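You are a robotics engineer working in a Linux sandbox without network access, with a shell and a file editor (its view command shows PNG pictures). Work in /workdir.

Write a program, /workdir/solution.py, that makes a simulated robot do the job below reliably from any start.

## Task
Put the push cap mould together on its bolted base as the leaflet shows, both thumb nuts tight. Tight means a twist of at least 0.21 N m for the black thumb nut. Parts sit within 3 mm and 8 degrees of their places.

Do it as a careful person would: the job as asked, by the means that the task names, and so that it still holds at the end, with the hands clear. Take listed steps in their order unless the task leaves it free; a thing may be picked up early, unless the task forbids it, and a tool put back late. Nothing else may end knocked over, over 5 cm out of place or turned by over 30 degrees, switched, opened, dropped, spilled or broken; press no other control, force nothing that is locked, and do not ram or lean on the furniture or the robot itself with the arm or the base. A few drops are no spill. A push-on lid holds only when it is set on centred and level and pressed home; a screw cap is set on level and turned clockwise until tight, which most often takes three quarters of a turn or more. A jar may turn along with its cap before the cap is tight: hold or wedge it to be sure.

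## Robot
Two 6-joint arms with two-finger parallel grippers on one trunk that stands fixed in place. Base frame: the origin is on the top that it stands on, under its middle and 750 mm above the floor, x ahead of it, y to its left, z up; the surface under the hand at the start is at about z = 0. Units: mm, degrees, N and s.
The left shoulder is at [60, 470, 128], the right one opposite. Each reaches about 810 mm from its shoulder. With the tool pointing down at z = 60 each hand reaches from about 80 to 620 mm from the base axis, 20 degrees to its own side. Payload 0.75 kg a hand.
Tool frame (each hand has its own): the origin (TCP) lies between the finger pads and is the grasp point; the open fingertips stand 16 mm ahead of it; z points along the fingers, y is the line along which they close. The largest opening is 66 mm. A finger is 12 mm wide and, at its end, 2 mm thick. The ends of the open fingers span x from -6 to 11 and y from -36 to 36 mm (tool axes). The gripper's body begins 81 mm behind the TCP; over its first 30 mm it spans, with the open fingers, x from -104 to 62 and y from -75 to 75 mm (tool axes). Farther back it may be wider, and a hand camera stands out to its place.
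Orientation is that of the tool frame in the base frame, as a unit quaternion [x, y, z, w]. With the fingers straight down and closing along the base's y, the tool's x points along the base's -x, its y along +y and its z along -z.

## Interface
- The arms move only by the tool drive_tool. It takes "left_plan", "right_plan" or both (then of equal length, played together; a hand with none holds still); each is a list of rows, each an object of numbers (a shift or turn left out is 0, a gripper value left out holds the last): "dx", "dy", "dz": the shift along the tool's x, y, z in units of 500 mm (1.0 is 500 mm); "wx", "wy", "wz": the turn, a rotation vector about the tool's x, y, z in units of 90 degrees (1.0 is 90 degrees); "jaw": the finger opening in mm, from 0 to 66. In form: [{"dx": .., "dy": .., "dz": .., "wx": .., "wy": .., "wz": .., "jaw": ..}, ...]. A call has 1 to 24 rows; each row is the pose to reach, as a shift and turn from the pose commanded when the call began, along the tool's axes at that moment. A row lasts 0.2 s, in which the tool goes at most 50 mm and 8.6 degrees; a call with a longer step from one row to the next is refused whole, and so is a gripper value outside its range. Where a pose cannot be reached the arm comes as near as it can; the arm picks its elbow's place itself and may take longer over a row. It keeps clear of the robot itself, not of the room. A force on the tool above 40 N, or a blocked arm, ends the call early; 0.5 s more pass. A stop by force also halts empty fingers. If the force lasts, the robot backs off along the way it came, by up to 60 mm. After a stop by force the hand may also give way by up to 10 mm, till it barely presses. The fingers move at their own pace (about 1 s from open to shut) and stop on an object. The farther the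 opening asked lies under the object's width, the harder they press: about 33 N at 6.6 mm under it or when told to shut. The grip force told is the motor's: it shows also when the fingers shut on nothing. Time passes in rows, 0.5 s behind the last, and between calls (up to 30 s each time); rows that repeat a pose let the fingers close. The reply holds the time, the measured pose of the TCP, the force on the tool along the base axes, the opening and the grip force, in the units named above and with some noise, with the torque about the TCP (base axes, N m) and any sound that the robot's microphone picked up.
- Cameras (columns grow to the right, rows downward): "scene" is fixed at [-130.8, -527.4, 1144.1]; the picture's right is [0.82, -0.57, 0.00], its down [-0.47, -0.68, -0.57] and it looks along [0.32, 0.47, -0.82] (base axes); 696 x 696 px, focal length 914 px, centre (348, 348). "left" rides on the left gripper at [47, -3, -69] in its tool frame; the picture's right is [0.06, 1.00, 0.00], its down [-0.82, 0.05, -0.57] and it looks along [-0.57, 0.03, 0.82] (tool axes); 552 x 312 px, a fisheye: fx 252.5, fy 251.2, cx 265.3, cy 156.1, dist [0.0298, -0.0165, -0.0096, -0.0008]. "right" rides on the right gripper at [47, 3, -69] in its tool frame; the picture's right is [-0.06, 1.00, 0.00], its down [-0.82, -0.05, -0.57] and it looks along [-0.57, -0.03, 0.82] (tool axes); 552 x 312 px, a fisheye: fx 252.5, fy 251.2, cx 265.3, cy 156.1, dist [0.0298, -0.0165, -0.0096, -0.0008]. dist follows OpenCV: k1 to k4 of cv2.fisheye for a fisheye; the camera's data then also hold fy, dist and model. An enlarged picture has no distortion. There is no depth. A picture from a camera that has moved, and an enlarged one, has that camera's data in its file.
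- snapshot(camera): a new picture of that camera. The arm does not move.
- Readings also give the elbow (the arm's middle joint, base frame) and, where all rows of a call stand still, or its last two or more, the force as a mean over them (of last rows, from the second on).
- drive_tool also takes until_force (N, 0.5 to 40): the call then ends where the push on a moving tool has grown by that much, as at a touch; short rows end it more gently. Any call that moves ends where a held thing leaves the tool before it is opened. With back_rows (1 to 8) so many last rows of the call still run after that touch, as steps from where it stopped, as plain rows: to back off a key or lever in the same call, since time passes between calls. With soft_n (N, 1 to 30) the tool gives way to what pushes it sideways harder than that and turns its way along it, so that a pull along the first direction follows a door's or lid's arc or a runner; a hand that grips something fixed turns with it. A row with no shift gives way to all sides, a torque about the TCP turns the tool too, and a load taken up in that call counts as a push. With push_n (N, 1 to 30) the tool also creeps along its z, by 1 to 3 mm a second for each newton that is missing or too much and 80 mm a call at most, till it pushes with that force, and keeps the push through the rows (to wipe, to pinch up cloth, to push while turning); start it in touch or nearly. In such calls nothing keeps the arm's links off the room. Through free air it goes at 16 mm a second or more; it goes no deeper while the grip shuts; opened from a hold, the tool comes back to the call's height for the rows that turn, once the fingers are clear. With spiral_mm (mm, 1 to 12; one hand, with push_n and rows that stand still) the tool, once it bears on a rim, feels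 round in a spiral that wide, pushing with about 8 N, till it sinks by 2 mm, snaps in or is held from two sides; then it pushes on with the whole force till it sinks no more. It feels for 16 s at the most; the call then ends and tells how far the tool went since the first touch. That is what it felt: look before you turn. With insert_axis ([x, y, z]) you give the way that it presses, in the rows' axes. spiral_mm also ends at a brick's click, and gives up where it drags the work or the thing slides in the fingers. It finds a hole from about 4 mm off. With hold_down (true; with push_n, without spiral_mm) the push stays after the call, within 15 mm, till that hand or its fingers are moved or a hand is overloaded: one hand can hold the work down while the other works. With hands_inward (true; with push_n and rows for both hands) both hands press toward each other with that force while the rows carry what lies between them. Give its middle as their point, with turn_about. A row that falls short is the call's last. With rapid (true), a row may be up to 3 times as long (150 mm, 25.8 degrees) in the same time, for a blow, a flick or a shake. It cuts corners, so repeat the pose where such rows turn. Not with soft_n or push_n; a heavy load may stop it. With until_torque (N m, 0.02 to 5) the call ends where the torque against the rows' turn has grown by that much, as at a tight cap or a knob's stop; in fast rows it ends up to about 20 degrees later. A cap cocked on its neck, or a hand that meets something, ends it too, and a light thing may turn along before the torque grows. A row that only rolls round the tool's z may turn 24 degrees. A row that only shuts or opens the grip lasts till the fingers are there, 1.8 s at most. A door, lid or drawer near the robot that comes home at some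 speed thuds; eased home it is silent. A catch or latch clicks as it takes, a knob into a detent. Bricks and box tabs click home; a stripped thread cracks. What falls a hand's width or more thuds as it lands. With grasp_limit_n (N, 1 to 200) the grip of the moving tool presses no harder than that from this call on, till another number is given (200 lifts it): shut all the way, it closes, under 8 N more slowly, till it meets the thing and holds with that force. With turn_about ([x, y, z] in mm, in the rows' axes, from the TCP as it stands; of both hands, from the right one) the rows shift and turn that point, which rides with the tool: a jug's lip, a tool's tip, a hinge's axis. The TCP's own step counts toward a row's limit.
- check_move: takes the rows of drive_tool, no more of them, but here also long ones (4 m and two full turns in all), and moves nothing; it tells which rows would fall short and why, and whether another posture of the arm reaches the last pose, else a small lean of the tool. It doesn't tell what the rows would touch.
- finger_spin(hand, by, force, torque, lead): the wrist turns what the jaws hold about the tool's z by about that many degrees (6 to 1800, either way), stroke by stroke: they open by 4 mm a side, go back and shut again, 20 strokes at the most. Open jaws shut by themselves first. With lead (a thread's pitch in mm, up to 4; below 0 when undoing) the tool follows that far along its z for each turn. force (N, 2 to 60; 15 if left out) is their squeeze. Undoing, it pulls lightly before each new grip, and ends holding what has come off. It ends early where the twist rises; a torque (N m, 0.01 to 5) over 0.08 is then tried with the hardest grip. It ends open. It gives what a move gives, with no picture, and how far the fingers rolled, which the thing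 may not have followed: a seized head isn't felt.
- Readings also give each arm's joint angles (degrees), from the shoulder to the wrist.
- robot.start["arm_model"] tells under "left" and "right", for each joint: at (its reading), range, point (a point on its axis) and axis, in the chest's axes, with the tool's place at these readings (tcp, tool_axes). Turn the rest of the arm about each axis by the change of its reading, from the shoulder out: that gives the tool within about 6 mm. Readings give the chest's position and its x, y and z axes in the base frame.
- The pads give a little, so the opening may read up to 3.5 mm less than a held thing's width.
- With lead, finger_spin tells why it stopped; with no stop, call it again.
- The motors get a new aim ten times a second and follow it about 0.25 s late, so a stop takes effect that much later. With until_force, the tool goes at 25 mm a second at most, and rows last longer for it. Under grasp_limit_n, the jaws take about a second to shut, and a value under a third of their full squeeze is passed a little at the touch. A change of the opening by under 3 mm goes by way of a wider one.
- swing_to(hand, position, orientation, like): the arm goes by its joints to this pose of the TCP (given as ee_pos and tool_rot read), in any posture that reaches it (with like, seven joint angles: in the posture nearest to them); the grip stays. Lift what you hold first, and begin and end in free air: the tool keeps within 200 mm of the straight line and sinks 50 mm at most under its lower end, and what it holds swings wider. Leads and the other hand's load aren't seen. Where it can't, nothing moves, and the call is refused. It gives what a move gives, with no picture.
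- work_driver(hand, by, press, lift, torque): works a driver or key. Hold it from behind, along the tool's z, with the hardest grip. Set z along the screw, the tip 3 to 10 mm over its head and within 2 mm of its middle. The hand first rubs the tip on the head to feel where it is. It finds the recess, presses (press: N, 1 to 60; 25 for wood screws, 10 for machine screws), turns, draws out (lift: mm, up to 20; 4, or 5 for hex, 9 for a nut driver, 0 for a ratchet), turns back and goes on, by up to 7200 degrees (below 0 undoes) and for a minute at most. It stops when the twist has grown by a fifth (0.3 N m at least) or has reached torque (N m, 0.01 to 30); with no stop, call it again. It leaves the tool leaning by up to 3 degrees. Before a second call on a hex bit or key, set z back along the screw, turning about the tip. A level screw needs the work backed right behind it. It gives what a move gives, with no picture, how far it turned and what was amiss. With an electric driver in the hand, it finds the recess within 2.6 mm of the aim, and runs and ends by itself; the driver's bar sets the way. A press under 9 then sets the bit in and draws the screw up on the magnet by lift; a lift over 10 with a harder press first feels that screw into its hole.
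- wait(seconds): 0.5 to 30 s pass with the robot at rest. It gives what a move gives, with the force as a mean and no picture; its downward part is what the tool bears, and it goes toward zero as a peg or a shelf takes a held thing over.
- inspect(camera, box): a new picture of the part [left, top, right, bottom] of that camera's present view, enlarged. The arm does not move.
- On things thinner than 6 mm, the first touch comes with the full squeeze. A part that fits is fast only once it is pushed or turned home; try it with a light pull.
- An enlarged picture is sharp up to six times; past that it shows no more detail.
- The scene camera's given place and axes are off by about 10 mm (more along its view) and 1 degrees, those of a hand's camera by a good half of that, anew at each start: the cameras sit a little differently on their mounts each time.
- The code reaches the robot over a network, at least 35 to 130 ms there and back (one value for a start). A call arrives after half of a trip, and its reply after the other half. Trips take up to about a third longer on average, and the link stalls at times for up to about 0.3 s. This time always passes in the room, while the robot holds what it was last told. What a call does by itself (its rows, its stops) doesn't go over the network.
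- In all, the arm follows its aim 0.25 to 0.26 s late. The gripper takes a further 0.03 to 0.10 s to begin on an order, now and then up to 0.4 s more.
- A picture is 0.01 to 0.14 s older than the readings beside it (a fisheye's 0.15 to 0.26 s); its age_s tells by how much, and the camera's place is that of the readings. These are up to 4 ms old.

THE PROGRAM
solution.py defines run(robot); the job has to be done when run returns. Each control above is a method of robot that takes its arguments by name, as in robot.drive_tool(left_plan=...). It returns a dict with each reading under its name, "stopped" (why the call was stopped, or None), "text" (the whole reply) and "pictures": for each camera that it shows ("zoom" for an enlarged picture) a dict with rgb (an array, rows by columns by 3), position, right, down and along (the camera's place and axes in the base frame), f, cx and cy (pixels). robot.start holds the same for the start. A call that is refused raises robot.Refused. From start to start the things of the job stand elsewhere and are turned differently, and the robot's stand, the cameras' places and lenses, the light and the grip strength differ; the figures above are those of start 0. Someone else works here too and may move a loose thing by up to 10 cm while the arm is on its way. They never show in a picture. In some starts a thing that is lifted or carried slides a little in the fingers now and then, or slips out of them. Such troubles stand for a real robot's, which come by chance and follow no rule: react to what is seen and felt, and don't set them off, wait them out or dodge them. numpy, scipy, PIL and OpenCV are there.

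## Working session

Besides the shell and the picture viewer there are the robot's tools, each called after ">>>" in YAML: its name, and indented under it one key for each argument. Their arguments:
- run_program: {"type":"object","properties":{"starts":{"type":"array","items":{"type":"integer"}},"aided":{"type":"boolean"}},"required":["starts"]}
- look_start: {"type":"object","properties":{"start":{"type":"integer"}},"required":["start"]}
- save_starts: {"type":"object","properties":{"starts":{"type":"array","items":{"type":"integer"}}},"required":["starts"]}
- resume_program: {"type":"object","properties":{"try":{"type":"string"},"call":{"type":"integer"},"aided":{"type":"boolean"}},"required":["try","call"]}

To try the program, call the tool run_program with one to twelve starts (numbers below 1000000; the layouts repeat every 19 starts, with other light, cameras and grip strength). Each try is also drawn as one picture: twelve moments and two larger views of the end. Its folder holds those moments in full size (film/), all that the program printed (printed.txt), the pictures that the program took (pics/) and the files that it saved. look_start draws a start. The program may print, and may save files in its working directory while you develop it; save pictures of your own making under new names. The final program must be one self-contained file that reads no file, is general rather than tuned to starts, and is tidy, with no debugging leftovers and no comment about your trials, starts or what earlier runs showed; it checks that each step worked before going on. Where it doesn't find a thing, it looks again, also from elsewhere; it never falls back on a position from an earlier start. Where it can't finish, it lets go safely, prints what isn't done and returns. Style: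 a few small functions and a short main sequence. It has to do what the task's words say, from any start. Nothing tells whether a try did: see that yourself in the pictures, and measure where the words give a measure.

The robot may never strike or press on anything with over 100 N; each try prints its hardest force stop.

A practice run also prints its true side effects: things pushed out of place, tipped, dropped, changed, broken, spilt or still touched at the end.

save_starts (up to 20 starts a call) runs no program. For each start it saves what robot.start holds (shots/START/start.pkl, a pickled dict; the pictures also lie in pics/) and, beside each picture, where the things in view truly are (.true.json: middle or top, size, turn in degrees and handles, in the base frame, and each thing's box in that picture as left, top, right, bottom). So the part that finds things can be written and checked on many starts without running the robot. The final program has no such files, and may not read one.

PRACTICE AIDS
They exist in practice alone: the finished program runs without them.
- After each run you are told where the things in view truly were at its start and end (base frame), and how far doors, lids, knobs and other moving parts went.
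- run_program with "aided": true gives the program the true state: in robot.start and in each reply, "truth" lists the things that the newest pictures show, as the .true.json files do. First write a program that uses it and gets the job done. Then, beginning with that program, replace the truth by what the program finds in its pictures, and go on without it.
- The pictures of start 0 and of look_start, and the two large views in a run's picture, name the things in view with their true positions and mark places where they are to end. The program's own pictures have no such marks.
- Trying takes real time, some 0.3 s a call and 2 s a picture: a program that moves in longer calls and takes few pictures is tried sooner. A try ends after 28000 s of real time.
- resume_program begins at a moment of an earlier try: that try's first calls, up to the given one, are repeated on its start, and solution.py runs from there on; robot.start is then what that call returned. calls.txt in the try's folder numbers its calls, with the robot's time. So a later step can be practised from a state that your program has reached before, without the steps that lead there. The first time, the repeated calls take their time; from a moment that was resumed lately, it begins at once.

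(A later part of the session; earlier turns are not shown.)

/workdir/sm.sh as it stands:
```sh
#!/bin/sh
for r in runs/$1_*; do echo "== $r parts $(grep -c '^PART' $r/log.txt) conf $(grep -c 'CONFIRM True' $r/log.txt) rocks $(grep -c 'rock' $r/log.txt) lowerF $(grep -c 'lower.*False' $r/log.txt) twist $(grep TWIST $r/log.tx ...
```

```bash
cd /workdir; ./sm.sh 026; grep -h "STOCK\|CAL\|PLAN" runs/026*/log.txt | sed 's/array//g;s/  */ /g;s/\[ /[/g;s/\.\]/]/g' | cut -c1-520
```

```text
== runs/026_start12 parts 1 conf 0 rocks 0 lowerF 0 twist  END real 175 cpu 41
SETBACK #141 part 1 there is no room to set the black ejector plate down
SETBACK #164 part 1 there is no room to set the black ejector plate down
SETBACK #187 part 1 there is no room to set the black ejector plate down
== runs/026_start15 parts 1 conf 1 rocks 0 lowerF 0 twist  END real 148 cpu 38
== runs/026_start28 parts 1 conf 0 rocks 0 lowerF 0 twist  END real 166 cpu 38
SETBACK #87 part 1 the fingers missed the black ejector plate
SETBACK #104 part 1 the black ejector plate is not where it was
SETBACK #114 part 1 the left arm fell short
CAL (([1.01, -0.2 , -0.12, -3. , -0.02, -3.55]), ([43.62, 2.12, -60.03])) (([-0.29, 0.15, -0.44, -0.07, 0.77, -1.14]), ([41.07, 0.41, -59.87])) [306.34 48.68] 90.14605243951445
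STOCK 22 [] ed buffer [421. 122] 0.92; ed buffer [392. 318] 0.91; ore plate [459. 421] 0.91; ner plate [398. 239] 0.86; pper core [272. -292] 0.86; pper core [254. -194] 0.85; ity plate [458. 12] 0.84; thumb nut [376. -71] 0.83; ey spacer [337. -149] 0.81; ey spacer [429. -278] 0.79; tor plate [109. 323] 0.79; uide bush [151. -53] 0.78; rack [481. -202] 0.77; thumb nut [310. -226] 0.77; uide bush [524. -342] 0.70; prue bush [392. -378] 0.59; ector pin [481. -200] 0.55; ector pin [481. -151] 0.47;
PLAN black ejector plate [109. 323. 0] left c0.7 lean20 left c0.6 lean6
CAL (([1.18, -0.14, -0.19, -3.07, -1.73, 0.33]), ([36.19, 5.8 , -48.3 ])) (([-1.01, -0.6 , 0.63, 2.4 , -2.29, -0.23]), ([53.92, 5.42, -69.69])) [313.65 49.26] 90.30067731663468
STOCK 22 [] ore plate [327. 393] 0.92; ed buffer [371. 256] 0.91; pper core [235. -59] 0.91; ed buffer [405. 318] 0.89; tor plate [158. 155] 0.89; ner plate [459. 185] 0.85; pper core [391. -2] 0.85; thumb nut [407. -64] 0.84; thumb nut [314. -336] 0.83; ey spacer [247. -251] 0.82; ey spacer [141. -62] 0.81; ity plate [477. -8] 0.81; rack [487. -201] 0.80; uide bush [347. -196] 0.76; uide bush [375. -249] 0.75; prue bush [128. -159] 0.63; ector pin [489. -149] 0.54; ector pin [487. -201] 0.48;
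PLAN black ejector plate [158. 155. 0] left c0.1 lean6 None
CAL (([-0.4 , 0.22, 0.14, 2.26, 0.73, 0.23]), ([40.34, 1.25, -67.33])) (([-0.24, -0.05, -0.79, 2.5 , -1.13, 1.3 ]), ([38.06, 1.33, -64.22])) [155.99 3.05] 90.85746592230774
STOCK 22 [] ed buffer [73. 30] 0.91; ner plate [-55. 242] 0.88; pper core [66. -268] 0.86; ed buffer [190. 152] 0.85; pper core [108. -330] 0.85; ey spacer [225. -133] 0.84; ore plate [310. 289] 0.83; ity plate [325. 16] 0.83; ey spacer [14. -197] 0.80; thumb nut [117. -205] 0.80; rack [335. -244] 0.78; tor plate [205. 365] 0.74; uide bush [234. -376] 0.71; thumb nut [175. -343] 0.70; uide bush [170. -187] 0.68; prue bush [239. -261] 0.66; ector pin [334. -195] 0.54; ector pin [336. -242] 0.52;
PLAN black ejector plate [205. 365. 0] left c0.2 lean6 None
PLAN black ejector plate [206. 363. 0] left c0.8 lean6 None
STOCK 1 [] tor plate [107. 379] 0.74;
PLAN black ejector plate [107. 379. 0] left c22.7 lean12 right c0.5 lean6
PLAN black ejector plate [108. 377. 1] left c22.6 lean6 None
PLAN black ejector plate [108. 377. 1] left c22.6 lean6 None
PLAN black ejector plate [108. 377. 1] left c22.6 lean6 None
PLAN black ejector plate [108. 377. 1] left c22.6 lean6 None
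PLAN black ejector plate [108. 377. 1] left c22.6 lean6 None
PLAN black ejector plate [108. 377. 1] left c22.6 lean6 None
PLAN black ejector plate [108. 377. 1] left c22.6 lean6 None
PLAN black ejector plate [108. 377. 1] left c22.6 lean6 None
PLAN black ejector plate [108. 377. 1] left c22.6 lean6 None
```

```bash
cd /workdir; ls; wc -l src/*.py; cat build.sh; cat src/a_geom.py src/b_parts.py
```

```text
ana.py
build.sh
data
devlib.py
devwrap.py
dims.py
dry.py
e1.py
e2.py
e3.py
e4.py
ed.py
jl.py
kin0.py
lg.sh
mont.py
ov.py
pics
pl.sh
replay.py
runs
shots
sm.sh
solution.py
src
start0
t1.py
t10.py
t11.py
t12.py
t13.py
t14.py
t15.py
t16.py
t17.py
t18.py
t19.py
t2.py
t20.py
t21.py
t22.py
t23.py
t24.py
t25.py
t3.py
t4.py
t5.py
t6.py
t7.py
t8.py
t9.py
tools.py
v
vis0.py
x1.py
x2.py
x3.py
  155 src/a_geom.py
  100 src/b_parts.py
  172 src/c_view.py
  222 src/d_arm.py
  111 src/e_bench.py
  128 src/f_scout.py
   84 src/g_plan.py
  299 src/h_fit.py
 1271 total
#!/bin/sh
# build.sh [experiment.py]: with an argument, a development build; without, the final program
cd /workdir
if [ -n "$1" ]; then cat src/*.py devwrap.py "$1" > solution.py; else cat src/*.py > solution.py; fi
python3 -c "import solution; print('ok', len(open('solution.py').readlines()))"
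"""Puts the push cap mould together. The hand cameras measure every pose by fitting shape models to edges."""
import contextlib
import copy
import functools
import itertools
from dataclasses import dataclass

import cv2
import numpy as np
from scipy import fft
from scipy.optimize import least_squares
from scipy.spatial.transform import Rotation

inv, norm = np.linalg.inv, np.linalg.norm


# ---------------------------------------------------------------- poses (4 x 4 matrices; mm and degrees)

def pose(at=(0, 0, 0), turn=(0, 0, 0)):
    T = np.eye(4)
    T[:3, :3], T[:3, 3] = cv2.Rodrigues(np.radians(np.array(turn, float)))[0], at
    return T


def frame(at, rotation):
    return pose(at, rotation.as_rotvec(degrees=True))


def upright(x, y, z=0, yaw=0):
    return pose((x, y, z), (0, 0, yaw))


def raised(T, by):
    return pose((0, 0, by)) @ T


def apply(T, points):
    return np.asarray(points, float) @ T[:3, :3].T + T[:3, 3]


def turn_of(T):
    return Rotation.from_matrix(T[:3, :3]).as_rotvec(degrees=True)


def yaw_of(T):
    return np.degrees(np.arctan2(T[1, 0], T[0, 0]))


def nudged(T, by):
    """T shifted by by[:3] and turned about its own origin by by[3:]."""
    out = pose(turn=by[3:]) @ T
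    out[:3, 3] = T[:3, 3] + by[:3]
    return out


def gap(A, B):
    """The nudge that takes B to A."""
    return np.r_[A[:3, 3] - B[:3, 3], turn_of(A @ inv(B))]


def swing(a, b):
    """The shortest turn from direction a to direction b."""
    axis = np.cross(a, b)
    return axis / (norm(axis) + 1e-12) * np.degrees(np.arctan2(norm(axis), np.dot(a, b)))


def wrapped(angle):
    return (angle + 180) % 360 - 180


# ---------------------------------------------------------------- shapes

def quad(x0, x1, y0, y1, z):
    return [(x0, y0, z), (x1, y0, z), (x1, y1, z), (x0, y1, z)]


def box(x0, x1, y0, y1, z0, z1):
    return quad(x0, x1, y0, y1, z0) + quad(x0, x1, y0, y1, z1)


def slab(length, width, height, bevel=.45):
    x, y = length / 2, width / 2
    return quad(-x, x, -y, y, 0) + quad(bevel - x, x - bevel, bevel - y, y - bevel, height)


def pair(x, *rest):
    return [(x, *rest), (-x, *rest)]


def line(a, b, step):
    a, along = np.array(a, float), np.subtract(b, a)
    n = max(1, int(norm(along) / step))
    return np.c_[a + np.outer((np.arange(n) + .5) / n, along), np.tile(along / norm(along), (n, 1))]


def ring(x, y, r, z, step):
    a = np.linspace(0, 2 * np.pi, max(10, int(6.3 * r / step)), endpoint=False)
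    return np.c_[x + r * np.cos(a), y + r * np.sin(a), z + 0 * a, -np.sin(a), np.cos(a), 0 * a]


def faces(corners):
    """Outward normals and offsets of a block's six faces."""
    c = corners[np.array([(0, 1, 2, 3), (4, 5, 6, 7), (0, 1, 5, 4), (1, 2, 6, 5), (2, 3, 7, 6), (3, 0, 4, 7)])]
    n = np.cross(c[:, 2] - c[:, 0], c[:, 3] - c[:, 1])
    n *= (np.sign((n * (c.mean(1) - corners.mean(0))).sum(1)) / norm(n, axis=1))[:, None]
    return n, (n * c.mean(1)).sum(1)


class Shape:
    """Convex blocks (8 corners), upright rods (x, y, r, z0, z1, top's r) and the rims of holes (x, y, r, z)."""

    def __init__(self, blocks=(), rods=(), rims=()):
        self.blocks, self.rods, self.rims = [np.array(b, float) for b in blocks], list(rods), list(rims)
        self.faces = [faces(b) for b in self.blocks]

    def joined(self, other, x, y, z):
        return Shape(self.blocks + [b + (x, y, z) for b in other.blocks],
                     self.rods + [np.add(r, (x, y, 0, z, z, 0)) for r in other.rods],
                     self.rims + [np.add(r, (x, y, 0, z)) for r in other.rims])

    def hulls(self):
        """The corners of each solid."""
        return self.blocks + [np.vstack([ring(x, y, r, z, 5)[:, :3] for z in ends]) for x, y, r, *ends, _ in self.rods]

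    def outline(self, eye, step):
        """Points on the edges and silhouettes for this eye, and the edges' directions there."""
        out = [line(c[i], c[j], step) for c in self.blocks for k in range(4)
               for i, j in ((k, (k + 1) % 4), (k + 4, (k + 1) % 4 + 4), (k, k + 4))]
        out += [ring(*rim, step) for rim in self.rims]
        for x, y, r, z0, z1, top in self.rods:
            out += [ring(x, y, r, z0, step), ring(x, y, top, z1, step)]
            away = np.hypot(eye[0] - x, eye[1] - y)
            if away > r and z1 - z0 > 5:
                for a in np.arctan2(eye[1] - y, eye[0] - x) + np.arccos(r / away) * np.array([1, -1]):
                    foot = x + r * np.cos(a), y + r * np.sin(a)
                    out.append(line((*foot, z0), (*foot, z1 - r + top), step))
        return np.hsplit(np.vstack(out), 2)

    def hides(self, points, eye, grow=-.1):
        ray = eye - points + 1e-7
        hidden = np.zeros(len(points), bool)
        for n, offset in self.faces:
            rate = ray @ n.T
            t = (offset + grow - points @ n.T) / rate
            hidden |= np.where(rate < 0, t, 0).max(1).clip(0) < np.where(rate > 0, t, 1).min(1).clip(None, 1)
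        flat = (ray[:, :2] ** 2).sum(1)
        for x, y, r, z0, z1, _ in self.rods:
            off = points[:, :2] - (x, y)
            mid = -(off * ray[:, :2]).sum(1) / flat
            half = np.sqrt((mid ** 2 - ((off ** 2).sum(1) - (r + grow) ** 2) / flat).clip(0))
            t = (np.array([[z0 - grow], [z1 + grow]]) - points[:, 2]) / ray[:, 2]
            hidden |= np.maximum(mid - half, t.min(0)).clip(0) < np.minimum(mid + half, t.max(0)).clip(None, 1)
        return hidden


# ---------------------------------------------------------------- the mould and the hand

@dataclass(eq=False)
class Kind:
    name: str
    colour: tuple           # of its top face, in middling light
    shape: Shape
    height: float           # of its top face
    width: float = 0        # between the fingers
    grip: float = 0         # height of the fingertips above its foot
    seats: tuple = ()       # along the base
    level: float = 0        # of its foot above the table, once seated
    entries: tuple = ()     # heights above the seat at which it meets something that guides it
    thread: float = 0       # the last stretch to its seat, which it goes by being turned

    @property
    def round(self):
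        return not self.shape.blocks

    def face(self):
        """Points on its top face."""
        if self.round:
            bore = sum(rim[2] for rim in self.shape.rims)
            return ring(0, 0, (bore + self.shape.rods[-1][5]) / 2, self.height, 3)[:, :3]
        a, b, c, d = self.shape.blocks[0][4:] * (.93, .8, 1)
        return np.vstack([line(a, b, 8), line(c, d, 8)])[:, :3]


def plate(length, height, rims):
    return Shape([slab(length, 56, height)], rims=[(x, 0, r, height) for x, r in rims]), height, 56


def turned(bore, *stages):
    height = stages[-1][2]
    return Shape(rods=[(0, 0, *stage) for stage in stages], rims=[(0, 0, bore, height)] * (bore > 0)), height


BASE = Kind("base", (170, 160, 155),
            Shape([slab(209, 82.4, 16, 0)],
                  pair(64, 0, 5.9, 16, 103.8, 4.45) + pair(64, 0, 4, 103.8, 122, 3) + pair(43, 0, 2.9, 16, 41.6, 1.6)
                  + pair(94.2, 30, 4.6, 16, 20.4, 4.6) + pair(94.2, -30, 4.6, 16, 20.4, 4.6)), 16)
RACK = Kind("rack", (254, 248, 238), Shape([slab(170, 36, 24, 0)], pair(74.5, 0, 5.2, 24, 26.5, 5.2),
                                           [(x, 0, 7.1, 24) for x in (-50, 0, 50)]), 24)
PIN = Kind("ejector pin", (190, 182, 174), *turned(0, (6.5, 0, 5, 6.2), (4, 5, 69.6, 2.85)),
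           8, 47, (-27, 27), 22, (6,))
NUT = Kind("black thumb nut", (78, 73, 72), *turned(4.4, (9, 0, 4, 9), (14, 4, 15, 13.3)),
           28, 2, (-64, 64), 105, (10,), 7.5)
STEPS = (
    Kind("black ejector plate", (78, 73, 72), *plate(100, 12, pair(43, 4.1) + pair(27, 7.7)),
         2.5, (0,), 16, (26,)),
    PIN,
    Kind("blue retainer plate", (85, 130, 190), *plate(100, 10, pair(43, 4.1) + pair(27, 5.2)),
         1.8, (0,), 28, (63, 14)),
    Kind("red buffer", (235, 92, 72), *turned(4.7, (10, 0, 22, 10)),
         20, 6, (-27, 27), 38, (53,)),
    Kind("grey spacer", (106, 100, 95), *turned(6.6, (12.5, 0, 45, 12.45)),
         25, 26, (-64, 64), 16, (106, 88)),
    Kind("silver core plate", (248, 235, 222), *plate(160, 16, pair(64, 7.1) + pair(27, 16.2)),
         2.5, (0,), 61, (61, 43, 30)),
    Kind("copper core", (200, 112, 66), *turned(4.55, (15, 0, 8, 15), (11, 8, 22, 9.05)),
         22, 10, (-27, 27), 69, (22, 8)),
    Kind("gold cavity plate", (222, 178, 100), *plate(160, 20, pair(64, 9.9) + [(0, 6.6)]),
         3, (0,), 77, (45, 14)),
    Kind("brass guide bush", (215, 158, 50), *turned(6.35, (9, 0, 18, 9), (12, 18, 26, 12)),
         24, 19.5, (-64, 64), 79, (43, 25, 18)),
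    Kind("steel sprue bush", (213, 203, 192), *turned(5.7, (6, 0, 19, 6), (11, 19, 30, 11), (10.9, 30, 31, 10)),
         22, 21, (0,), 78, (19,)),
    NUT,
)


def fingers(opening):
    y = opening / 2
    finger = np.array(quad(-1.6, 8.4, y - .2, y + 1.3, 16) + quad(-36.5, 26.7, y + 9.7, y + 45.2, -79))
    return Shape([finger, finger * (1, -1, 1)])


@functools.cache
def hand_points(opening):
    """Points all over the fingers and the undersides of the rail and the two cameras."""
    bodies = [box(-38, 30, -75, 75, -81, -111), box(33, 62, -15, 15, -57, -111),
              [(-106, -26, -90), (-50, -26, -108), (-50, 26, -108), (-106, 26, -90)] + quad(-112, -50, -26, 26, -140)]
    lines = [line(a, b, 6) for c in fingers(opening).blocks + Shape(bodies).blocks
             for i, j, k, m in ((0, 1, 3, 2), (0, 1, 4, 5), (1, 2, 5, 6), (2, 3, 6, 7), (3, 0, 7, 4))
             for a, b in zip(np.linspace(c[i], c[j], 8), np.linspace(c[k], c[m], 8))]
    return np.vstack([points[:, :3] for points in lines] + fingers(opening).blocks)


def pointing(lean=0):
    """The tool pointing down, leant about the line along which its fingers close."""
    return pose(turn=(0, 180 + lean, 0))


def grasp(kind, lean, aside=-3):
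    """The tool's pose as seen from a part that it holds; the pads lie a little aside of the tool's axis."""
    tilt = np.radians(abs(lean))
    return pose((0, 0, kind.grip + 5 * (np.cos(tilt) + np.sin(tilt)))) @ pointing(lean) @ pose((aside, 0, -11))
```

```bash
cd /workdir; cat src/d_arm.py src/g_plan.py
```

```text
# ---------------------------------------------------------------- an arm

UPPER_ARM, FOREARM, HAND, REACH = 305.9, 300., 199.7, 588.


class Setback(Exception):
    """A step did not work."""


class Defeat(Exception):
    """The job cannot be finished."""


def row(T, jaw=None):
    """A shift and turn as the robot takes it."""
    values = np.r_[T[:3, 3] / 500, turn_of(T) / 90].tolist() + [jaw] * (jaw is not None)
    return dict(zip(("dx", "dy", "dz", "wx", "wy", "wz", "jaw"), values))


class Arm:
    """Works in true poses: the joints truly stand at their readings plus offsets, which the camera measures."""

    def __init__(self, robot, side):
        self.robot, self.side, self.lens = robot, side, robot.start["pictures"][side]
        self.sign = 1 if side == "left" else -1
        self.shoulder = np.array([60., 470 * self.sign, 128])
        self.offsets, self.usual_offsets, self.held = np.zeros(6), np.zeros(6), None
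        self.slack = np.array([.25, .55, .35, .03, .05, .27])
        self.note(robot.start)
        self.restart()
        self.mount = inv(self.tool) @ camera_pose(self.lens)

    def note(self, reply):
        reading = frame(reply[self.side + "_ee_pos"], Rotation.from_quat(reply[self.side + "_tool_rot"]))
        self.read, self.opening = self.joints(reading), reply[self.side + "_opening"]
        return reply

    def restart(self):
        self.heading, self.wish = np.zeros(6), self.read
        self.aim = self.place(self.read + self.lead(self.read))

    @property
    def meant(self):
        """Where the tool would be if nothing held it back."""
        return self.place(self.wish + self.offsets)

    @property
    def tool(self):
        return self.place(self.read + self.offsets)

    def wrist(self, T):
        return T[:3, 3] - HAND * T[:3, 2] - self.shoulder

    def joints(self, T):
        wrist = self.wrist(T)
        bend = np.arccos(np.clip((wrist @ wrist - UPPER_ARM ** 2 - FOREARM ** 2) / (2 * UPPER_ARM * FOREARM), -1, 1))
        lean = np.arctan2(norm(wrist[:2]), wrist[2]) - np.angle(UPPER_ARM + FOREARM * np.exp(1j * bend))
        arm = np.degrees([np.arctan2(wrist[1], wrist[0]), lean, bend])
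        R = pose(turn=(0, -arm[1] - arm[2], 0)) @ pose(turn=(0, 0, -arm[0])) @ T
        return np.r_[arm, np.degrees(np.arctan2([R[1, 2], norm(R[:2, 2]), R[2, 1]], [R[0, 2], R[2, 2], -R[2, 0]]))]

    def place(self, joints):
        T = pose(self.shoulder)
        for angle, axis, length in zip(joints, (2, 1, 1, 2, 1, 2), (0, 0, UPPER_ARM, FOREARM, 0, HAND)):
            T = T @ pose((0, 0, length), angle * np.eye(3)[axis])
        return T

    def drawn_in(self, T, radius=np.inf):
        """T, moved level toward the shoulder till the wrist is within reach and within that radius."""
        x, y, z = self.wrist(T)
        share = min(1, min(radius, np.sqrt(REACH ** 2 - z ** 2)) / np.hypot(x, y))
        return upright(x * (share - 1), y * (share - 1)) @ T

    def strain(self, T):
        """How awkward a pose is; infinite where the arm cannot take it."""
        stretch, (_, _, bend, twist, pitch, roll) = norm(self.wrist(T)), abs(self.joints(T))
        if stretch > REACH or bend > 150 or twist > 70 or not 20 < pitch < 120 or roll > 165:
            return np.inf
        return max(0, stretch - 565) / 40 + (twist / 60) ** 2 + (roll / 200) ** 2

    def allowed(self, T):
        """Whether the robot lets the tool come this near to its own body, with a little to spare."""
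        toward = min(self.shoulder[:2] - T[:2, 3], -T[:2, 3], key=norm)
        if norm(toward) > 210:
            return True
        joints = self.joints(upright(*toward * 4 / norm(toward), -3) @ T) - self.offsets
        plan = [row(inv(self.aim) @ raised(self.place(joints + self.lead(joints)), by)) for by in (120, 0)]
        answer = self.robot.check_move(**{self.side + "_plan": plan})["text"]
        return "no clear posture" not in answer and "row 2: the arm would meet" not in answer

    def lead(self, joints):
        """How far the command must run ahead of the joints, against their load and their friction."""
        load = np.dot(np.sin(np.radians(np.cumsum(joints[1:3]))), (UPPER_ARM, FOREARM)) / 400 - 1
        sag = np.array([0, -.8 - 1.35 * load, -.5 - .3 * load, 0, 0, 0])
        return sag + self.heading * self.slack * (1, 1 + .55 * load, 1 + .3 * load, 1, 1, 1)

    def follow(self, route, pace=45, jaw=None, free=True):
        """Runs through these joint angles at pace mm a row, easing in and out. Free: it touches nothing."""
        route = np.vstack([self.wish + self.offsets, route])
        route = np.vstack([route[:1]] + [np.linspace(a, b, int(abs(b - a).max() / 3) + 2)[1:]
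                                         for a, b in zip(route, route[1:])])
        legs = np.array([gap(b, a) for a, b in itertools.pairwise(map(self.place, route))])
        marks = np.cumsum(np.r_[0, np.maximum(norm(legs[:, :3], axis=1) / pace, norm(legs[:, 3:], axis=1) / 7.5)])
        count = int(marks[-1] + (2.99 if pace > 20 else 1.99))
        speeds = np.minimum(np.arange(count) + .5, np.arange(count)[::-1] + .5).clip(0, 2 if pace > 20 else 1)
        stops = np.cumsum(np.r_[0, speeds]) / speeds.sum() * marks[-1]
        rows = np.array([np.interp(stops, marks, angles) for angles in route.T]).T - self.offsets
        bias, before, aims = self.joints(self.aim) - self.wish - self.lead(self.wish), self.heading, []
        self.heading = before * (np.ptp(rows, axis=0) > 1e-6)
        for a, b in itertools.pairwise(rows):
            self.heading = np.clip(self.heading + 5 * (b - a) / self.slack, -1, 1)
            aims.append(self.place(b + bias + self.lead(b)))
        self.send(aims + 2 * aims[-1:], jaw)
        self.wish = self.read if free else rows[-1]
        if pace > 20:
            self.slack *= np.exp(.05 * (self.heading - before) * ((rows[-1] - self.read) / self.slack).clip(-1, 1))

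    def send(self, aims, jaw=None, **options):
        chain = [self.aim]
        for aim in aims:
            step = gap(aim, chain[-1])
            count = int(max(norm(step[:3]) / 49, norm(step[3:]) / 8.4)) + 1
            chain += [nudged(chain[-1], step * (k + 1) / count) for k in range(count)]
        for batch in np.array_split(chain[1:], (len(chain) + 18) // 20):
            plan = [row(T, jaw) for T in inv(self.aim) @ batch]
            reply = self.note(self.robot.drive_tool(**{self.side + "_plan": plan}, **options))
            self.aim = batch[-1]
            if reply["stopped"] or "out of reach" in reply["text"]:
                self.restart()
                raise Setback(reply["stopped"] or f"the {self.side} arm fell short")

    def straight(self, start, goal):
        step = gap(goal, start)
        shares = np.linspace(0, 1, int(norm(step) / 8) + 2)[1:]
        return [self.joints(self.drawn_in(nudged(start, share * step))) for share in shares]

    def move(self, goal, pace=30, **options):
        self.follow(self.straight(self.meant, goal), pace, **options)

    def settle(self, goal, jaw=None):
        """Goes to the goal and corrects till it is roughly there."""
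        for _ in range(3):
            self.move(goal, 15, jaw=jaw)
            if norm(gap(goal, self.tool) / (1.8, 1.8, 4, .7, .7, 1.2)) < 1:
                break

    def miss(self, goal, tool=None):
        """How far the fingertips, or the foot of what they hold, are from their goal: x, y, z and yaw."""
        tip = self.held.T if self.held else pose((3, 0, 10))
        return gap(goal @ tip, (self.tool if tool is None else tool) @ tip)[[0, 1, 2, 5]]

    def nudge(self, by, free=True):
        """Shifts that point by the shoulder and the wrist alone, which answer small orders best."""
        joints, used = self.wish + self.offsets, np.eye(6)[[3, 4, 1, 5]]
        J = 10 * np.transpose([self.miss(self.place(joints + d / 10), self.meant) for d in used])
        if by[2] == 0:
            J[2] = 0, 0, 1, 0
        self.follow([joints + np.linalg.solve(J, by) @ used], 7, free=free)

    def creep(self, goal, within=.7, yaw_within=2.):
        """Closes in on a goal a few millimetres below."""
        for _ in range(5):
            x, y, z, yaw = self.miss(goal)
            if np.hypot(x, y) < within and z > -1.5 and abs(yaw) < yaw_within:
                break
            self.nudge((.75 * x, .75 * y, .85 * z * (z < -1), yaw * (abs(yaw) > yaw_within)))
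            if norm(self.miss(goal) - (x, y, z, yaw)) < .2:
                break

    def press(self, depth, aside=(0, 0)):
        """Aims this far below where the tool is."""
        self.nudge((*aside, -self.miss(self.meant)[2] - depth, 0), free=False)

    def rock(self, radius):
        """Stirs with the wrist, in circles that widen to the radius and close again."""
        turns = np.linspace(0, 4 * np.pi, 15)
        swings = np.degrees(radius / HAND) * abs(np.sin(turns / 4)) ** .6 * np.exp(1j * turns)
        self.send([self.place(self.joints(self.aim) + (0, 0, 0, s.real, s.imag, 0)) for s in swings[1:]])

    def correct(self, seen, true, information):
        """Changes the joint offsets so that a fixed thing is seen where it truly is."""
        J = 100 * np.array([gap(self.place(self.read + self.offsets + d) @ inv(self.tool) @ seen, seen)
                            for d in np.eye(6) / 100]).T
        weight = information @ inv(np.eye(6) + np.diag([.1, .1, .1, .15, .15, .1]) ** 2 @ information)
        self.offsets = self.offsets + np.linalg.solve(J.T @ weight @ J + np.eye(6) / .4 ** 2,
                                                      J.T @ weight @ gap(true, seen))

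    def jaws(self, opening):
        self.send([self.aim], float(opening))

    def grips(self, kind):
        return -5 < self.opening - kind.width < 1.5

    def roll(self, by, first=None, last=None, **options):
        """Turns the hand about its axis, with openings to take first and last; returns the twist against it."""
        rows = [{"wz": angle / 90} for angle in np.linspace(0, by, int(abs(by) / 23) + 2)[1:].tolist()]
        if first is not None:
            rows = [{"jaw": first}, *rows, rows[-1], {**rows[-1], "jaw": last}]
        reply = self.note(self.robot.drive_tool(**{self.side + "_plan": rows}, **options))
        self.aim, self.wish = self.aim @ upright(0, 0, 0, by), self.wish + (0, 0, 0, 0, 0, by)
        if reply["stopped"]:
            self.restart()
        return np.inf if reply["stopped"] else -np.dot(reply[self.side + "_torque"], self.aim[:3, 2])

    def look(self, points, margin=.05):
        """An enlarged picture of these points."""
        camera, lens = self.tool @ self.mount, self.lens
        seen = apply(inv(camera), points)
        flat = (seen[:, :2] / seen[:, 2:].clip(1)).clip(-1.1, 1.1)
        half = np.ptp(flat, axis=0).max() / 2 + margin
        corners = (flat.min(0) + flat.max(0)) / 2 + half * np.array([(-1, -1), (1, -1), (-1, 1), (1, 1)])
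        K = np.array([[lens["f"], 0, lens["cx"]], [0, lens["fy"], lens["cy"]], [0, 0, 1]])
        u, v = cv2.fisheye.distortPoints(corners[None], K, np.array(lens["dist"]))[0].T
        size = np.array(np.shape(lens["rgb"])[1::-1])
        low = np.clip([u[::2].max(), v[:2].max()], 0, size - 40)
        high = np.clip([u[1::2].min(), v[2:].min()], low + 40, size)
        reply = self.robot.inspect(camera=self.side, box=[int(edge) for edge in (*low, *high)])
        view = View(reply["pictures"]["zoom"], camera)
        view.arm, view.read = self, self.read
        return view


# ---------------------------------------------------------------- choosing how to hold things

HOPELESS = 12.  # a stance that costs more than this would hit something


@dataclass(eq=False)
class Stance:
    """How an arm stands to a part: grip is the tool's pose as seen from the part."""
    cost: float
    arm: Arm
    grip: np.ndarray


def cheapest(stances):
    return min(stances, key=lambda stance: stance.cost)


class Planner(Scout):
    def __init__(self, robot):
        super().__init__(robot)
        self.mishaps = []

    def trouble(self, arm, kind, tool, rise, crowding):
        """What speaks against holding a part with the tool at this pose and lifting it by rise."""
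        cost = arm.strain(tool)
        if cost < np.inf:
            cost += arm.strain(raised(tool, rise)) + crowding(apply(tool, hand_points(min(66, kind.width + 14))))
            cost += sum(norm(gap(tool, mishap) / (25, 25, 70, 10, 10, 25)) < 1 for mishap in self.mishaps)
        return cost

    def stance(self, arm, kind, T, grip, rise, crowding):
        """The best side from which to hold a part at T by this grip."""
        stances = []
        axis = apply(inv(self.bench.base) @ T, line((0, 0, 20), (0, 0, 20 + kind.height), 3)[:, :3])
        for yaw in range(0, 360, 15 if kind.round else 180):
            tool = T @ upright(0, 0, 0, yaw) @ grip
            cost = self.trouble(arm, kind, tool, rise, crowding)
            if cost < np.inf and (kind is PIN or T[2, 3] < 10):
                eye = apply(inv(self.bench.base) @ raised(tool, 20), arm.mount[:3, 3])
                cost += 3 * BASE.shape.hides(axis, eye, 6).mean()
            stances.append(Stance(cost, arm, inv(T) @ tool))
        stances.sort(key=lambda stance: stance.cost)
        return next((s for s in stances if s.cost > HOPELESS or arm.allowed(T @ s.grip)), Stance(np.inf, arm, grip))

    def plan(self, thing, seat):
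        """How to take a thing; and how to take it anew, if it must first be set down on the way to its seat."""
        kind, crowding, options = thing.kind, self.bench.skyline(thing), []
        leans = (-12, -20, -28, -36) + (0, 6, 12, 20, 28, 36) * (kind is not PIN)
        for arm, lean in itertools.product(self.arms, leans):
            grip = grasp(kind, lean)
            take = self.stance(arm, kind, thing.T, grip, 35, crowding)
            put = self.stance(arm, kind, seat, grip, CLEAR - kind.level, crowding)
            take.cost += (lean / 25) ** 2
            put.cost += (lean / 30) ** 2 + 100 * (kind is NUT and lean != 0)
            options.append((take, put))
        take, put = min(options, key=lambda pair: pair[0].cost + pair[1].cost)
        first, last = (cheapest(stances) for stances in zip(*options))
        if first.cost + last.cost > 2 * HOPELESS:
            raise Setback(f"no way was found to reach the {kind.name}")
        if take.cost + put.cost <= first.cost + last.cost + (10 if kind is PIN else 1.5):
            return take, None
        return first, last

    def free_spot(self, arm, then):
        """A pose on the bare table for the held part, from which it can be taken with that stance."""
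        kind, crowding, bare = arm.held.kind, self.bench.skyline(), self.bench.bare.astype("u1")
        for shape, T in self.bench.standing():
            cv2.fillConvexPoly(bare, cv2.convexHull(cells(corners_of(shape, T))[:, ::-1].copy()), 0)
        room = CELL * cv2.distanceTransform(bare, cv2.DIST_L2, 5)[::8, ::8]
        spots = self.bench.ground[::8, ::8][room > (45 if kind.round else 55)]
        stances = Stance(0, arm, inv(arm.held.T)), then
        reach = np.max([abs(norm(spots[:, :2] - s.arm.shoulder[:2], axis=1) - 380) for s in stances], 0)
        footprint, options = kind.shape.outline((0, 0, 0), 5)[0] * (1.15, 1.3, 1), []
        for x, y, _ in spots[np.argsort(reach)[:30]]:
            spot = upright(x, y, 0, arm.joints(upright(x, y) @ pointing())[0])
            down, up = (self.stance(s.arm, kind, spot, s.grip, 70, crowding) for s in stances)
            cost = down.cost + up.cost + crowding(apply(spot, footprint)) + norm(gap(spot, self.bench.base)[:2]) / 500
            options.append((cost, spot @ down.grip @ arm.held.T))
        cost, spot = min(options, key=lambda option: option[0], default=(np.inf, None))
        if cost > 2 * HOPELESS:
            raise Setback(f"there is no room to set the {kind.name} down")
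        return spot
```

```bash
cd /workdir; cat src/h_fit.py
```

```text
# ---------------------------------------------------------------- putting parts in place

AHEAD = (20, -50, 25), (20, 50, 25), (-45, 0, 0), (45, 0, 100)  # the fingertips and what lies below them
TIGHT = .21  # N m


class Fitter(Planner):
    def inspect_thing(self, arm, thing):
        shape, others = thing.kind.shape, self.bench.standing(thing)
        view = self.look(arm, corners_of(shape, thing.T), .15)
        foot = view.landing(view.project(view.slide(shape, thing.T, 16, others)[:3, 3]), thing.T[2, 3])
        T = view.fit(shape, upright(*foot, yaw_of(thing.T)), (3, 3, 1, .3, .3, 3), others, (16, 8, 4))[0]
        if view.proof(shape, T, others) < .4:
            self.bench.things.remove(thing)
            self.bench.mistakes.append(thing)
            raise Setback(f"the {thing.kind.name} is not where it was")
        thing.T = T

    def measure_hold(self, arm):
        """Measures how the held part lies between the fingers, where it may have slid and turned."""
        picture = arm.look(apply(arm.tool, AHEAD))
        held, view = arm.held, picture.moved(arm.mount)
        others = [(self.bench.mould, inv(arm.tool) @ raised(self.bench.base, -1.5)), (fingers(arm.opening - 1), pose())]
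        pinch = apply(inv(held.T), (3, 0, 10)) * (1 - held.kind.round, 0, 1)
        shape, guess = Shape().joined(held.kind.shape, *-pinch), held.T @ pose(pinch)
        axis, kept = (guess[:3, 2], (1, 0, 1)) if held.kind.round else (guess[:3, 1], (0, 1, 0))
        guess = nudged(guess, np.r_[0, -guess[1, 3], 0, swing(axis, axis * kept)])
        count = len(view.agreement(shape, guess, others))

        def merit(T):
            agreement = view.agreement(shape, T, others)
            return agreement.sum() / max(len(agreement), .8 * count) - norm(gap(T, guess)) / 400 + .04 * (T is firm)
        T = firm = view.fit(shape, guess, (1.5, .7, 1, .5, 1.5, .5), others, (20, 10, 5, 4))[0]
        if merit(firm) < .76 or norm(gap(firm, guess)) > 3:
            for slides, turns in ((range(-9, 10, 3), range(-30, 31, 6)), ((-2, -1, 0, 1, 2), (-3, -1.5, 0, 1.5, 3))):
                starts = [nudged(T, np.r_[.8 * slide, 0, .6 * slide, 0, turn, 0]) for slide in slides for turn in turns]
                fits = [view.fit(shape, start, (2, .7, 3, .5, 3, .5), others, (16, 8, 4))[0] for start in starts]
                T = max(T, *fits, key=merit)
        if merit(T) < .35:
            raise Setback(f"the {held.kind.name} does not lie in the fingers as it should")
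        held.T = T @ pose(-pinch)
        return picture.without(fingers(arm.opening), arm.tool)

    def locate_mould(self, arm, view, part, T):
        """Corrects the arm by where the mould shows in this view, past a part at T."""
        mould, base = self.bench.mould, self.bench.base
        view = view.without(part.shape, T, 5)
        guesses = [base @ pose((x, y, 0)) for x in (-2.5, 0, 2.5) for y in (-2.5, 0, 2.5)]
        fits = [view.fit(mould, T, (2, 2, 2, .5, .5, .5), reaches=(14, 7, 4, 3)) for T in guesses]
        seen, share, _ = max(fits, key=lambda fit: fit[1] - norm(gap(fit[0], base)[:3]) / 200)
        if share < .35:
            raise Setback("the mould does not look as it should")
        seen, _, information = view.fit(mould, seen, (2, 2, 2, .5, .5, .5), reaches=(3,))
        arm.correct(seen, base, information)

    def confirm(self, arm, kind, seat):
        """Looks whether a part sits in its seat."""
        view = self.look(arm, corners_of(kind.shape, seat), .2)
        others = [(self.bench.mould, raised(self.bench.base, -1.5))]
        fits = [view.fit(kind.shape, T, (1.5, 1.5, 1.5, .5, .5, .5), others, (12, 6, 3))[0]
                for T in (seat, view.slide(kind.shape, seat, 3, others))]
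        return any(all(abs(gap(raised(T, 2), seat)[:3]) < (3.5, 3.5, 5)) and view.proof(kind.shape, T, others) > .5
                   for T in fits)

    def visit(self, kind, seat, grips):
        """Brings an empty hand over a seat and corrects it by sight; returns the arm and its pose for a grip."""
        crowding = self.bench.skyline()
        stance = cheapest(self.stance(arm, kind, seat, grip, 45, crowding) for arm in self.arms for grip in grips)
        arm, tool = stance.arm, seat @ stance.grip
        self.travel(arm, raised(tool, 45), min(66., kind.width + 30.))
        self.locate_mould(arm, self.look(arm, apply(arm.tool, AHEAD)), kind, seat)
        return arm, tool

    def seated(self, kind, seat):
        """Looks from two sides whether a part that has left the hand is in its seat."""
        return any(self.confirm(self.visit(kind, seat, [grasp(kind, lean)])[0], kind, seat) for lean in (0, -14))

    def pick(self, thing, stance):
        arm, kind = stance.arm, thing.kind
        above = kind.height - kind.grip + 6
        self.travel(arm, arm.drawn_in(thing.T @ stance.grip @ pose((0, 0, -above - (35 if kind.round else 55)))),
                    min(66., kind.width + 30.))
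        self.inspect_thing(arm, thing)
        tool = thing.T @ stance.grip
        arm.settle(raised(tool, above), min(66., kind.width + 14.))
        arm.move(raised(tool, 2), 8)
        arm.creep(tool, within=1.3)
        arm.jaws(0)
        if not arm.grips(kind):
            raise Setback(f"the fingers missed the {kind.name}")
        arm.held = Thing(kind, inv(arm.tool) @ thing.T)
        self.bench.things.remove(thing)
        arm.move(raised(tool, 30), 12)

    def release(self, arm, kind, rise):
        arm.held = None
        arm.press(1)
        arm.jaws(min(66, kind.width + 14))
        arm.move(raised(arm.tool, rise), 15)

    def set_down(self, arm, then):
        """Stands the held part on the table, to be taken anew with that stance."""
        kind, spot = arm.held.kind, self.free_spot(arm, then)
        self.travel(arm, arm.drawn_in(raised(spot @ inv(arm.held.T), 70)))
        with contextlib.suppress(Setback):
            self.measure_hold(arm)
        if self.trouble(arm, kind, spot @ inv(arm.held.T), 30, self.bench.skyline()) > HOPELESS:
            spot = self.free_spot(arm, then)
            self.travel(arm, raised(spot @ inv(arm.held.T), 40))
        arm.settle(raised(spot @ inv(arm.held.T), 7))
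        for depth in (8, 5):
            arm.press(depth)
        self.release(arm, kind, 30)
        self.bench.things.append(Thing(kind, spot, 2))

    def vantage(self, arm, tool):
        """A place beside the mould from which the camera sees it past a held plate."""
        crowding, body = self.bench.skyline(), self.body(arm)
        places = [self.aloft(arm, tool @ pose((35, side, 0))) for side in (-125, 125)]
        return min(places, key=lambda T: arm.strain(raised(T, -5)) + crowding(apply(T, body)))

    def hover(self, arm, seat):
        """Brings the held part over its seat, by sight, and returns the tool pose that seats it."""
        kind = arm.held.kind
        tool, first = seat @ inv(arm.held.T), kind.entries[0]
        self.travel(arm, raised(tool, first + 18) if kind.round else self.vantage(arm, tool))
        view = self.measure_hold(arm)
        goal = seat @ inv(arm.held.T)
        if self.trouble(arm, kind, goal, first + 10, self.bench.skyline()) > HOPELESS:
            raise Setback(f"the {kind.name} has slid too far in the fingers")
        view = view if kind.round else self.look(arm, corners_of(BASE.shape, self.bench.base))
        self.locate_mould(arm, view, kind, arm.tool @ arm.held.T)
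        if not kind.round:
            arm.move(self.aloft(arm, upright(*gap(arm.tool, goal)[:3]) @ goal))
            arm.move(self.aloft(arm, goal))
        arm.settle(raised(goal, first + 8))
        return goal

    def lower(self, arm, goal, entry):
        """Lowers the held part to an entry at this height above the goal and works it in; False if it is held up."""
        def height():
            return -arm.miss(goal)[2]
        for level in np.linspace(height(), entry + 4, max(0, int((height() - entry + 31) / 20)))[1:]:
            arm.move(raised(goal, level), 7, free=False)
            if height() > level + 8:
                break
        if entry and 1 < height() - entry < 12:
            arm.creep(raised(goal, entry + 2), yaw_within=2 if arm.held.kind.round else .45)
        passed = entry - 3 if entry else 2.8
        for radius in (0, 0, 1.5, 2.5):
            arm.press(np.clip(height() - entry, 0, 4) + 5, .75 * arm.miss(goal)[:2] * (entry > 0))
            if radius and height() > passed:
                arm.rock(radius)
            if height() < passed:
                return True
        return False

    def insert(self, arm, seat):
        """Seats the held part; where it is held up, lifts it and aims again."""
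        kind, grip = arm.held.kind, inv(arm.held.T)
        seat = seat @ self.stance(arm, kind, seat, grip, kind.entries[0] + 18, self.bench.skyline()).grip @ arm.held.T
        for _ in range(4):
            goal = self.hover(arm, seat)
            all(self.lower(arm, goal, entry) for entry in (*kind.entries, 0))
            self.measure_hold(arm)
            if arm.miss(seat @ inv(arm.held.T))[2] > -3:
                return
            arm.move(raised(goal, kind.entries[0] + 18), 7)
        raise Setback(f"the {kind.name} does not go in")

    def deliver(self, kind, seat):
        """Takes a part to its seat, or one stage toward it; True once it is seen to sit there."""
        last = self.mishaps[-1] if self.mishaps else self.bench.base
        if kind in self.bench.missing():
            if self.mishaps and norm(gap(last, seat)[:2]) < 40 and self.seated(kind, seat):
                return True
            for count in (4, 4, 2 * len(VIEWPOINTS), 2 * len(VIEWPOINTS)):
                self.search(last, count)
        if kind in self.bench.missing():
            raise Defeat(f"a {kind.name} was not found")
        outward = gap(seat, self.bench.base)[:2]
        thing = max(self.bench.stock(kind), key=lambda t: (t.score > 1, t.T[:2, 3] @ outward))
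        take, then = self.plan(thing, seat)
        self.pick(thing, take)
        if then:
            self.set_down(take.arm, then)
            return False
        self.insert(take.arm, seat)
        self.release(take.arm, kind, 45)
        if not self.confirm(take.arm, kind, seat):
            raise Setback(f"the {kind.name} does not sit in its place")
        return True

    def grip_nut(self, arm, middle, roll):
        """Takes the nut on its post afresh: centred, deep, and with the wrist at this roll."""
        tool = middle @ upright(0, 0, 0, roll - arm.joints(middle)[5])
        if arm.miss(tool)[2] > -15:
            arm.jaws(48)
            arm.move(raised(arm.tool, 24), 15)
        arm.settle(raised(tool, 22), 42.)
        arm.move(raised(tool, 2), 8)
        arm.creep(tool, within=1.3)
        arm.jaws(0)
        if not arm.grips(NUT):
            raise Setback("the fingers missed the thumb nut")

    def run_down(self, arm, middle):
        """Spins the nut down, stroke by stroke, till it resists; returns the wrist's own friction."""
        drags = [.16]
        self.grip_nut(arm, raised(middle, 3), 0)
        for _ in range(14):
            arm.roll(-140 - arm.read[5], 38, 0)
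            drag = arm.roll(280, until_torque=.12)
            if drag > .3:
                break
            drags.append(drag)
            if norm(gap(middle, arm.tool)[:3] / (3.5, 3.5, 7)) > 1:
                self.grip_nut(arm, raised(middle, 2), 0)
        return np.median(drags)

    def tighten(self, arm, friction):
        """Turns on by degrees, till the nut is well tight or the fingers roll off it; returns the twist reached."""
        start, twists = arm.tool, [0, 0]
        while len(twists) < 20 and min(twists[-2:]) < 1.7 * TIGHT and norm(gap(arm.tool, start)[:2]) < 2.5:
            twists.append(np.nan_to_num(arm.roll(3), posinf=0) - friction)
        return max(map(min, itertools.pairwise(twists)))

    def screw(self, seat):
        """Turns a nut that rests on its thread till it is tight, with a margin as wide as the grip allows."""
        (arm, middle), twists = self.visit(NUT, seat, [grasp(NUT, 0, 0)]), [0]
        for roll in range(-20, 30, 7):
            if max(twists) < TIGHT / 2:
                friction = self.run_down(arm, middle)
            self.grip_nut(arm, middle, roll)
            twists.append(self.tighten(arm, friction))
            if max(twists) > TIGHT * max(1.1, 1.8 - .15 * len(twists)):
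                self.release(arm, NUT, 45)
                return self.confirm(arm, NUT, seat)
        raise Setback("the thumb nut does not get tight")

    def recover(self):
        """Frees the hand after a setback; what it still holds goes back on the table."""
        arm = self.busy
        self.mishaps.append(arm.tool)
        if not (arm.held and arm.grips(arm.held.kind)):
            arm.held = None
            arm.jaws(min(66, arm.opening + 16))
        arm.move(self.aloft(arm, arm.tool), 10)
        arm.offsets = arm.usual_offsets
        if arm.held:
            self.set_down(arm, Stance(0, arm, grasp(arm.held.kind, -12)))

    def persist(self, step, *args):
        """Repeats a step till it has worked."""
        setback = None
        for _ in range(12):
            try:
                if setback and self.busy:
                    self.recover()
                setback = None
                for arm in self.arms:
                    arm.offsets = arm.usual_offsets
                if step(*args):
                    return
            except (Setback, self.robot.Refused) as error:
                setback = error
        raise Defeat(setback or "a step did not work however often it was tried")

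    def fit_part(self, kind, x):
        seat, self.mishaps = self.bench.base @ upright(x, 0, kind.level), []
        self.persist(self.deliver, kind, raised(seat, kind.thread))
        if kind.thread:
            self.persist(self.screw, seat)
        self.bench.mould = self.bench.mould.joined(kind.shape, x, 0, kind.level)
        self.bench.wanted[kind] -= 1

    def withdraw(self):
        """Puts down what is still held and takes the hands clear."""
        if self.busy and self.busy.tool[2, 3] < 160 or any(arm.held for arm in self.arms):
            self.recover()
        if self.busy:
            self.park(self.busy)
        return True


def run(robot):
    fitter, to_do = Fitter(robot), [(kind, x) for kind in STEPS for x in kind.seats]
    try:
        fitter.persist(fitter.survey)
        while to_do:
            fitter.fit_part(*to_do[0])
            del to_do[0]
        print("The mould is put together and both thumb nuts are tight.")
    except Defeat as reason:
        print(f"Stopped: {reason}. Not fitted: {', '.join(kind.name for kind, _ in to_do)}.")
    try:
        fitter.persist(fitter.withdraw)
    except Defeat as reason:
        print(f"A hand is not clear: {reason}.")
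```

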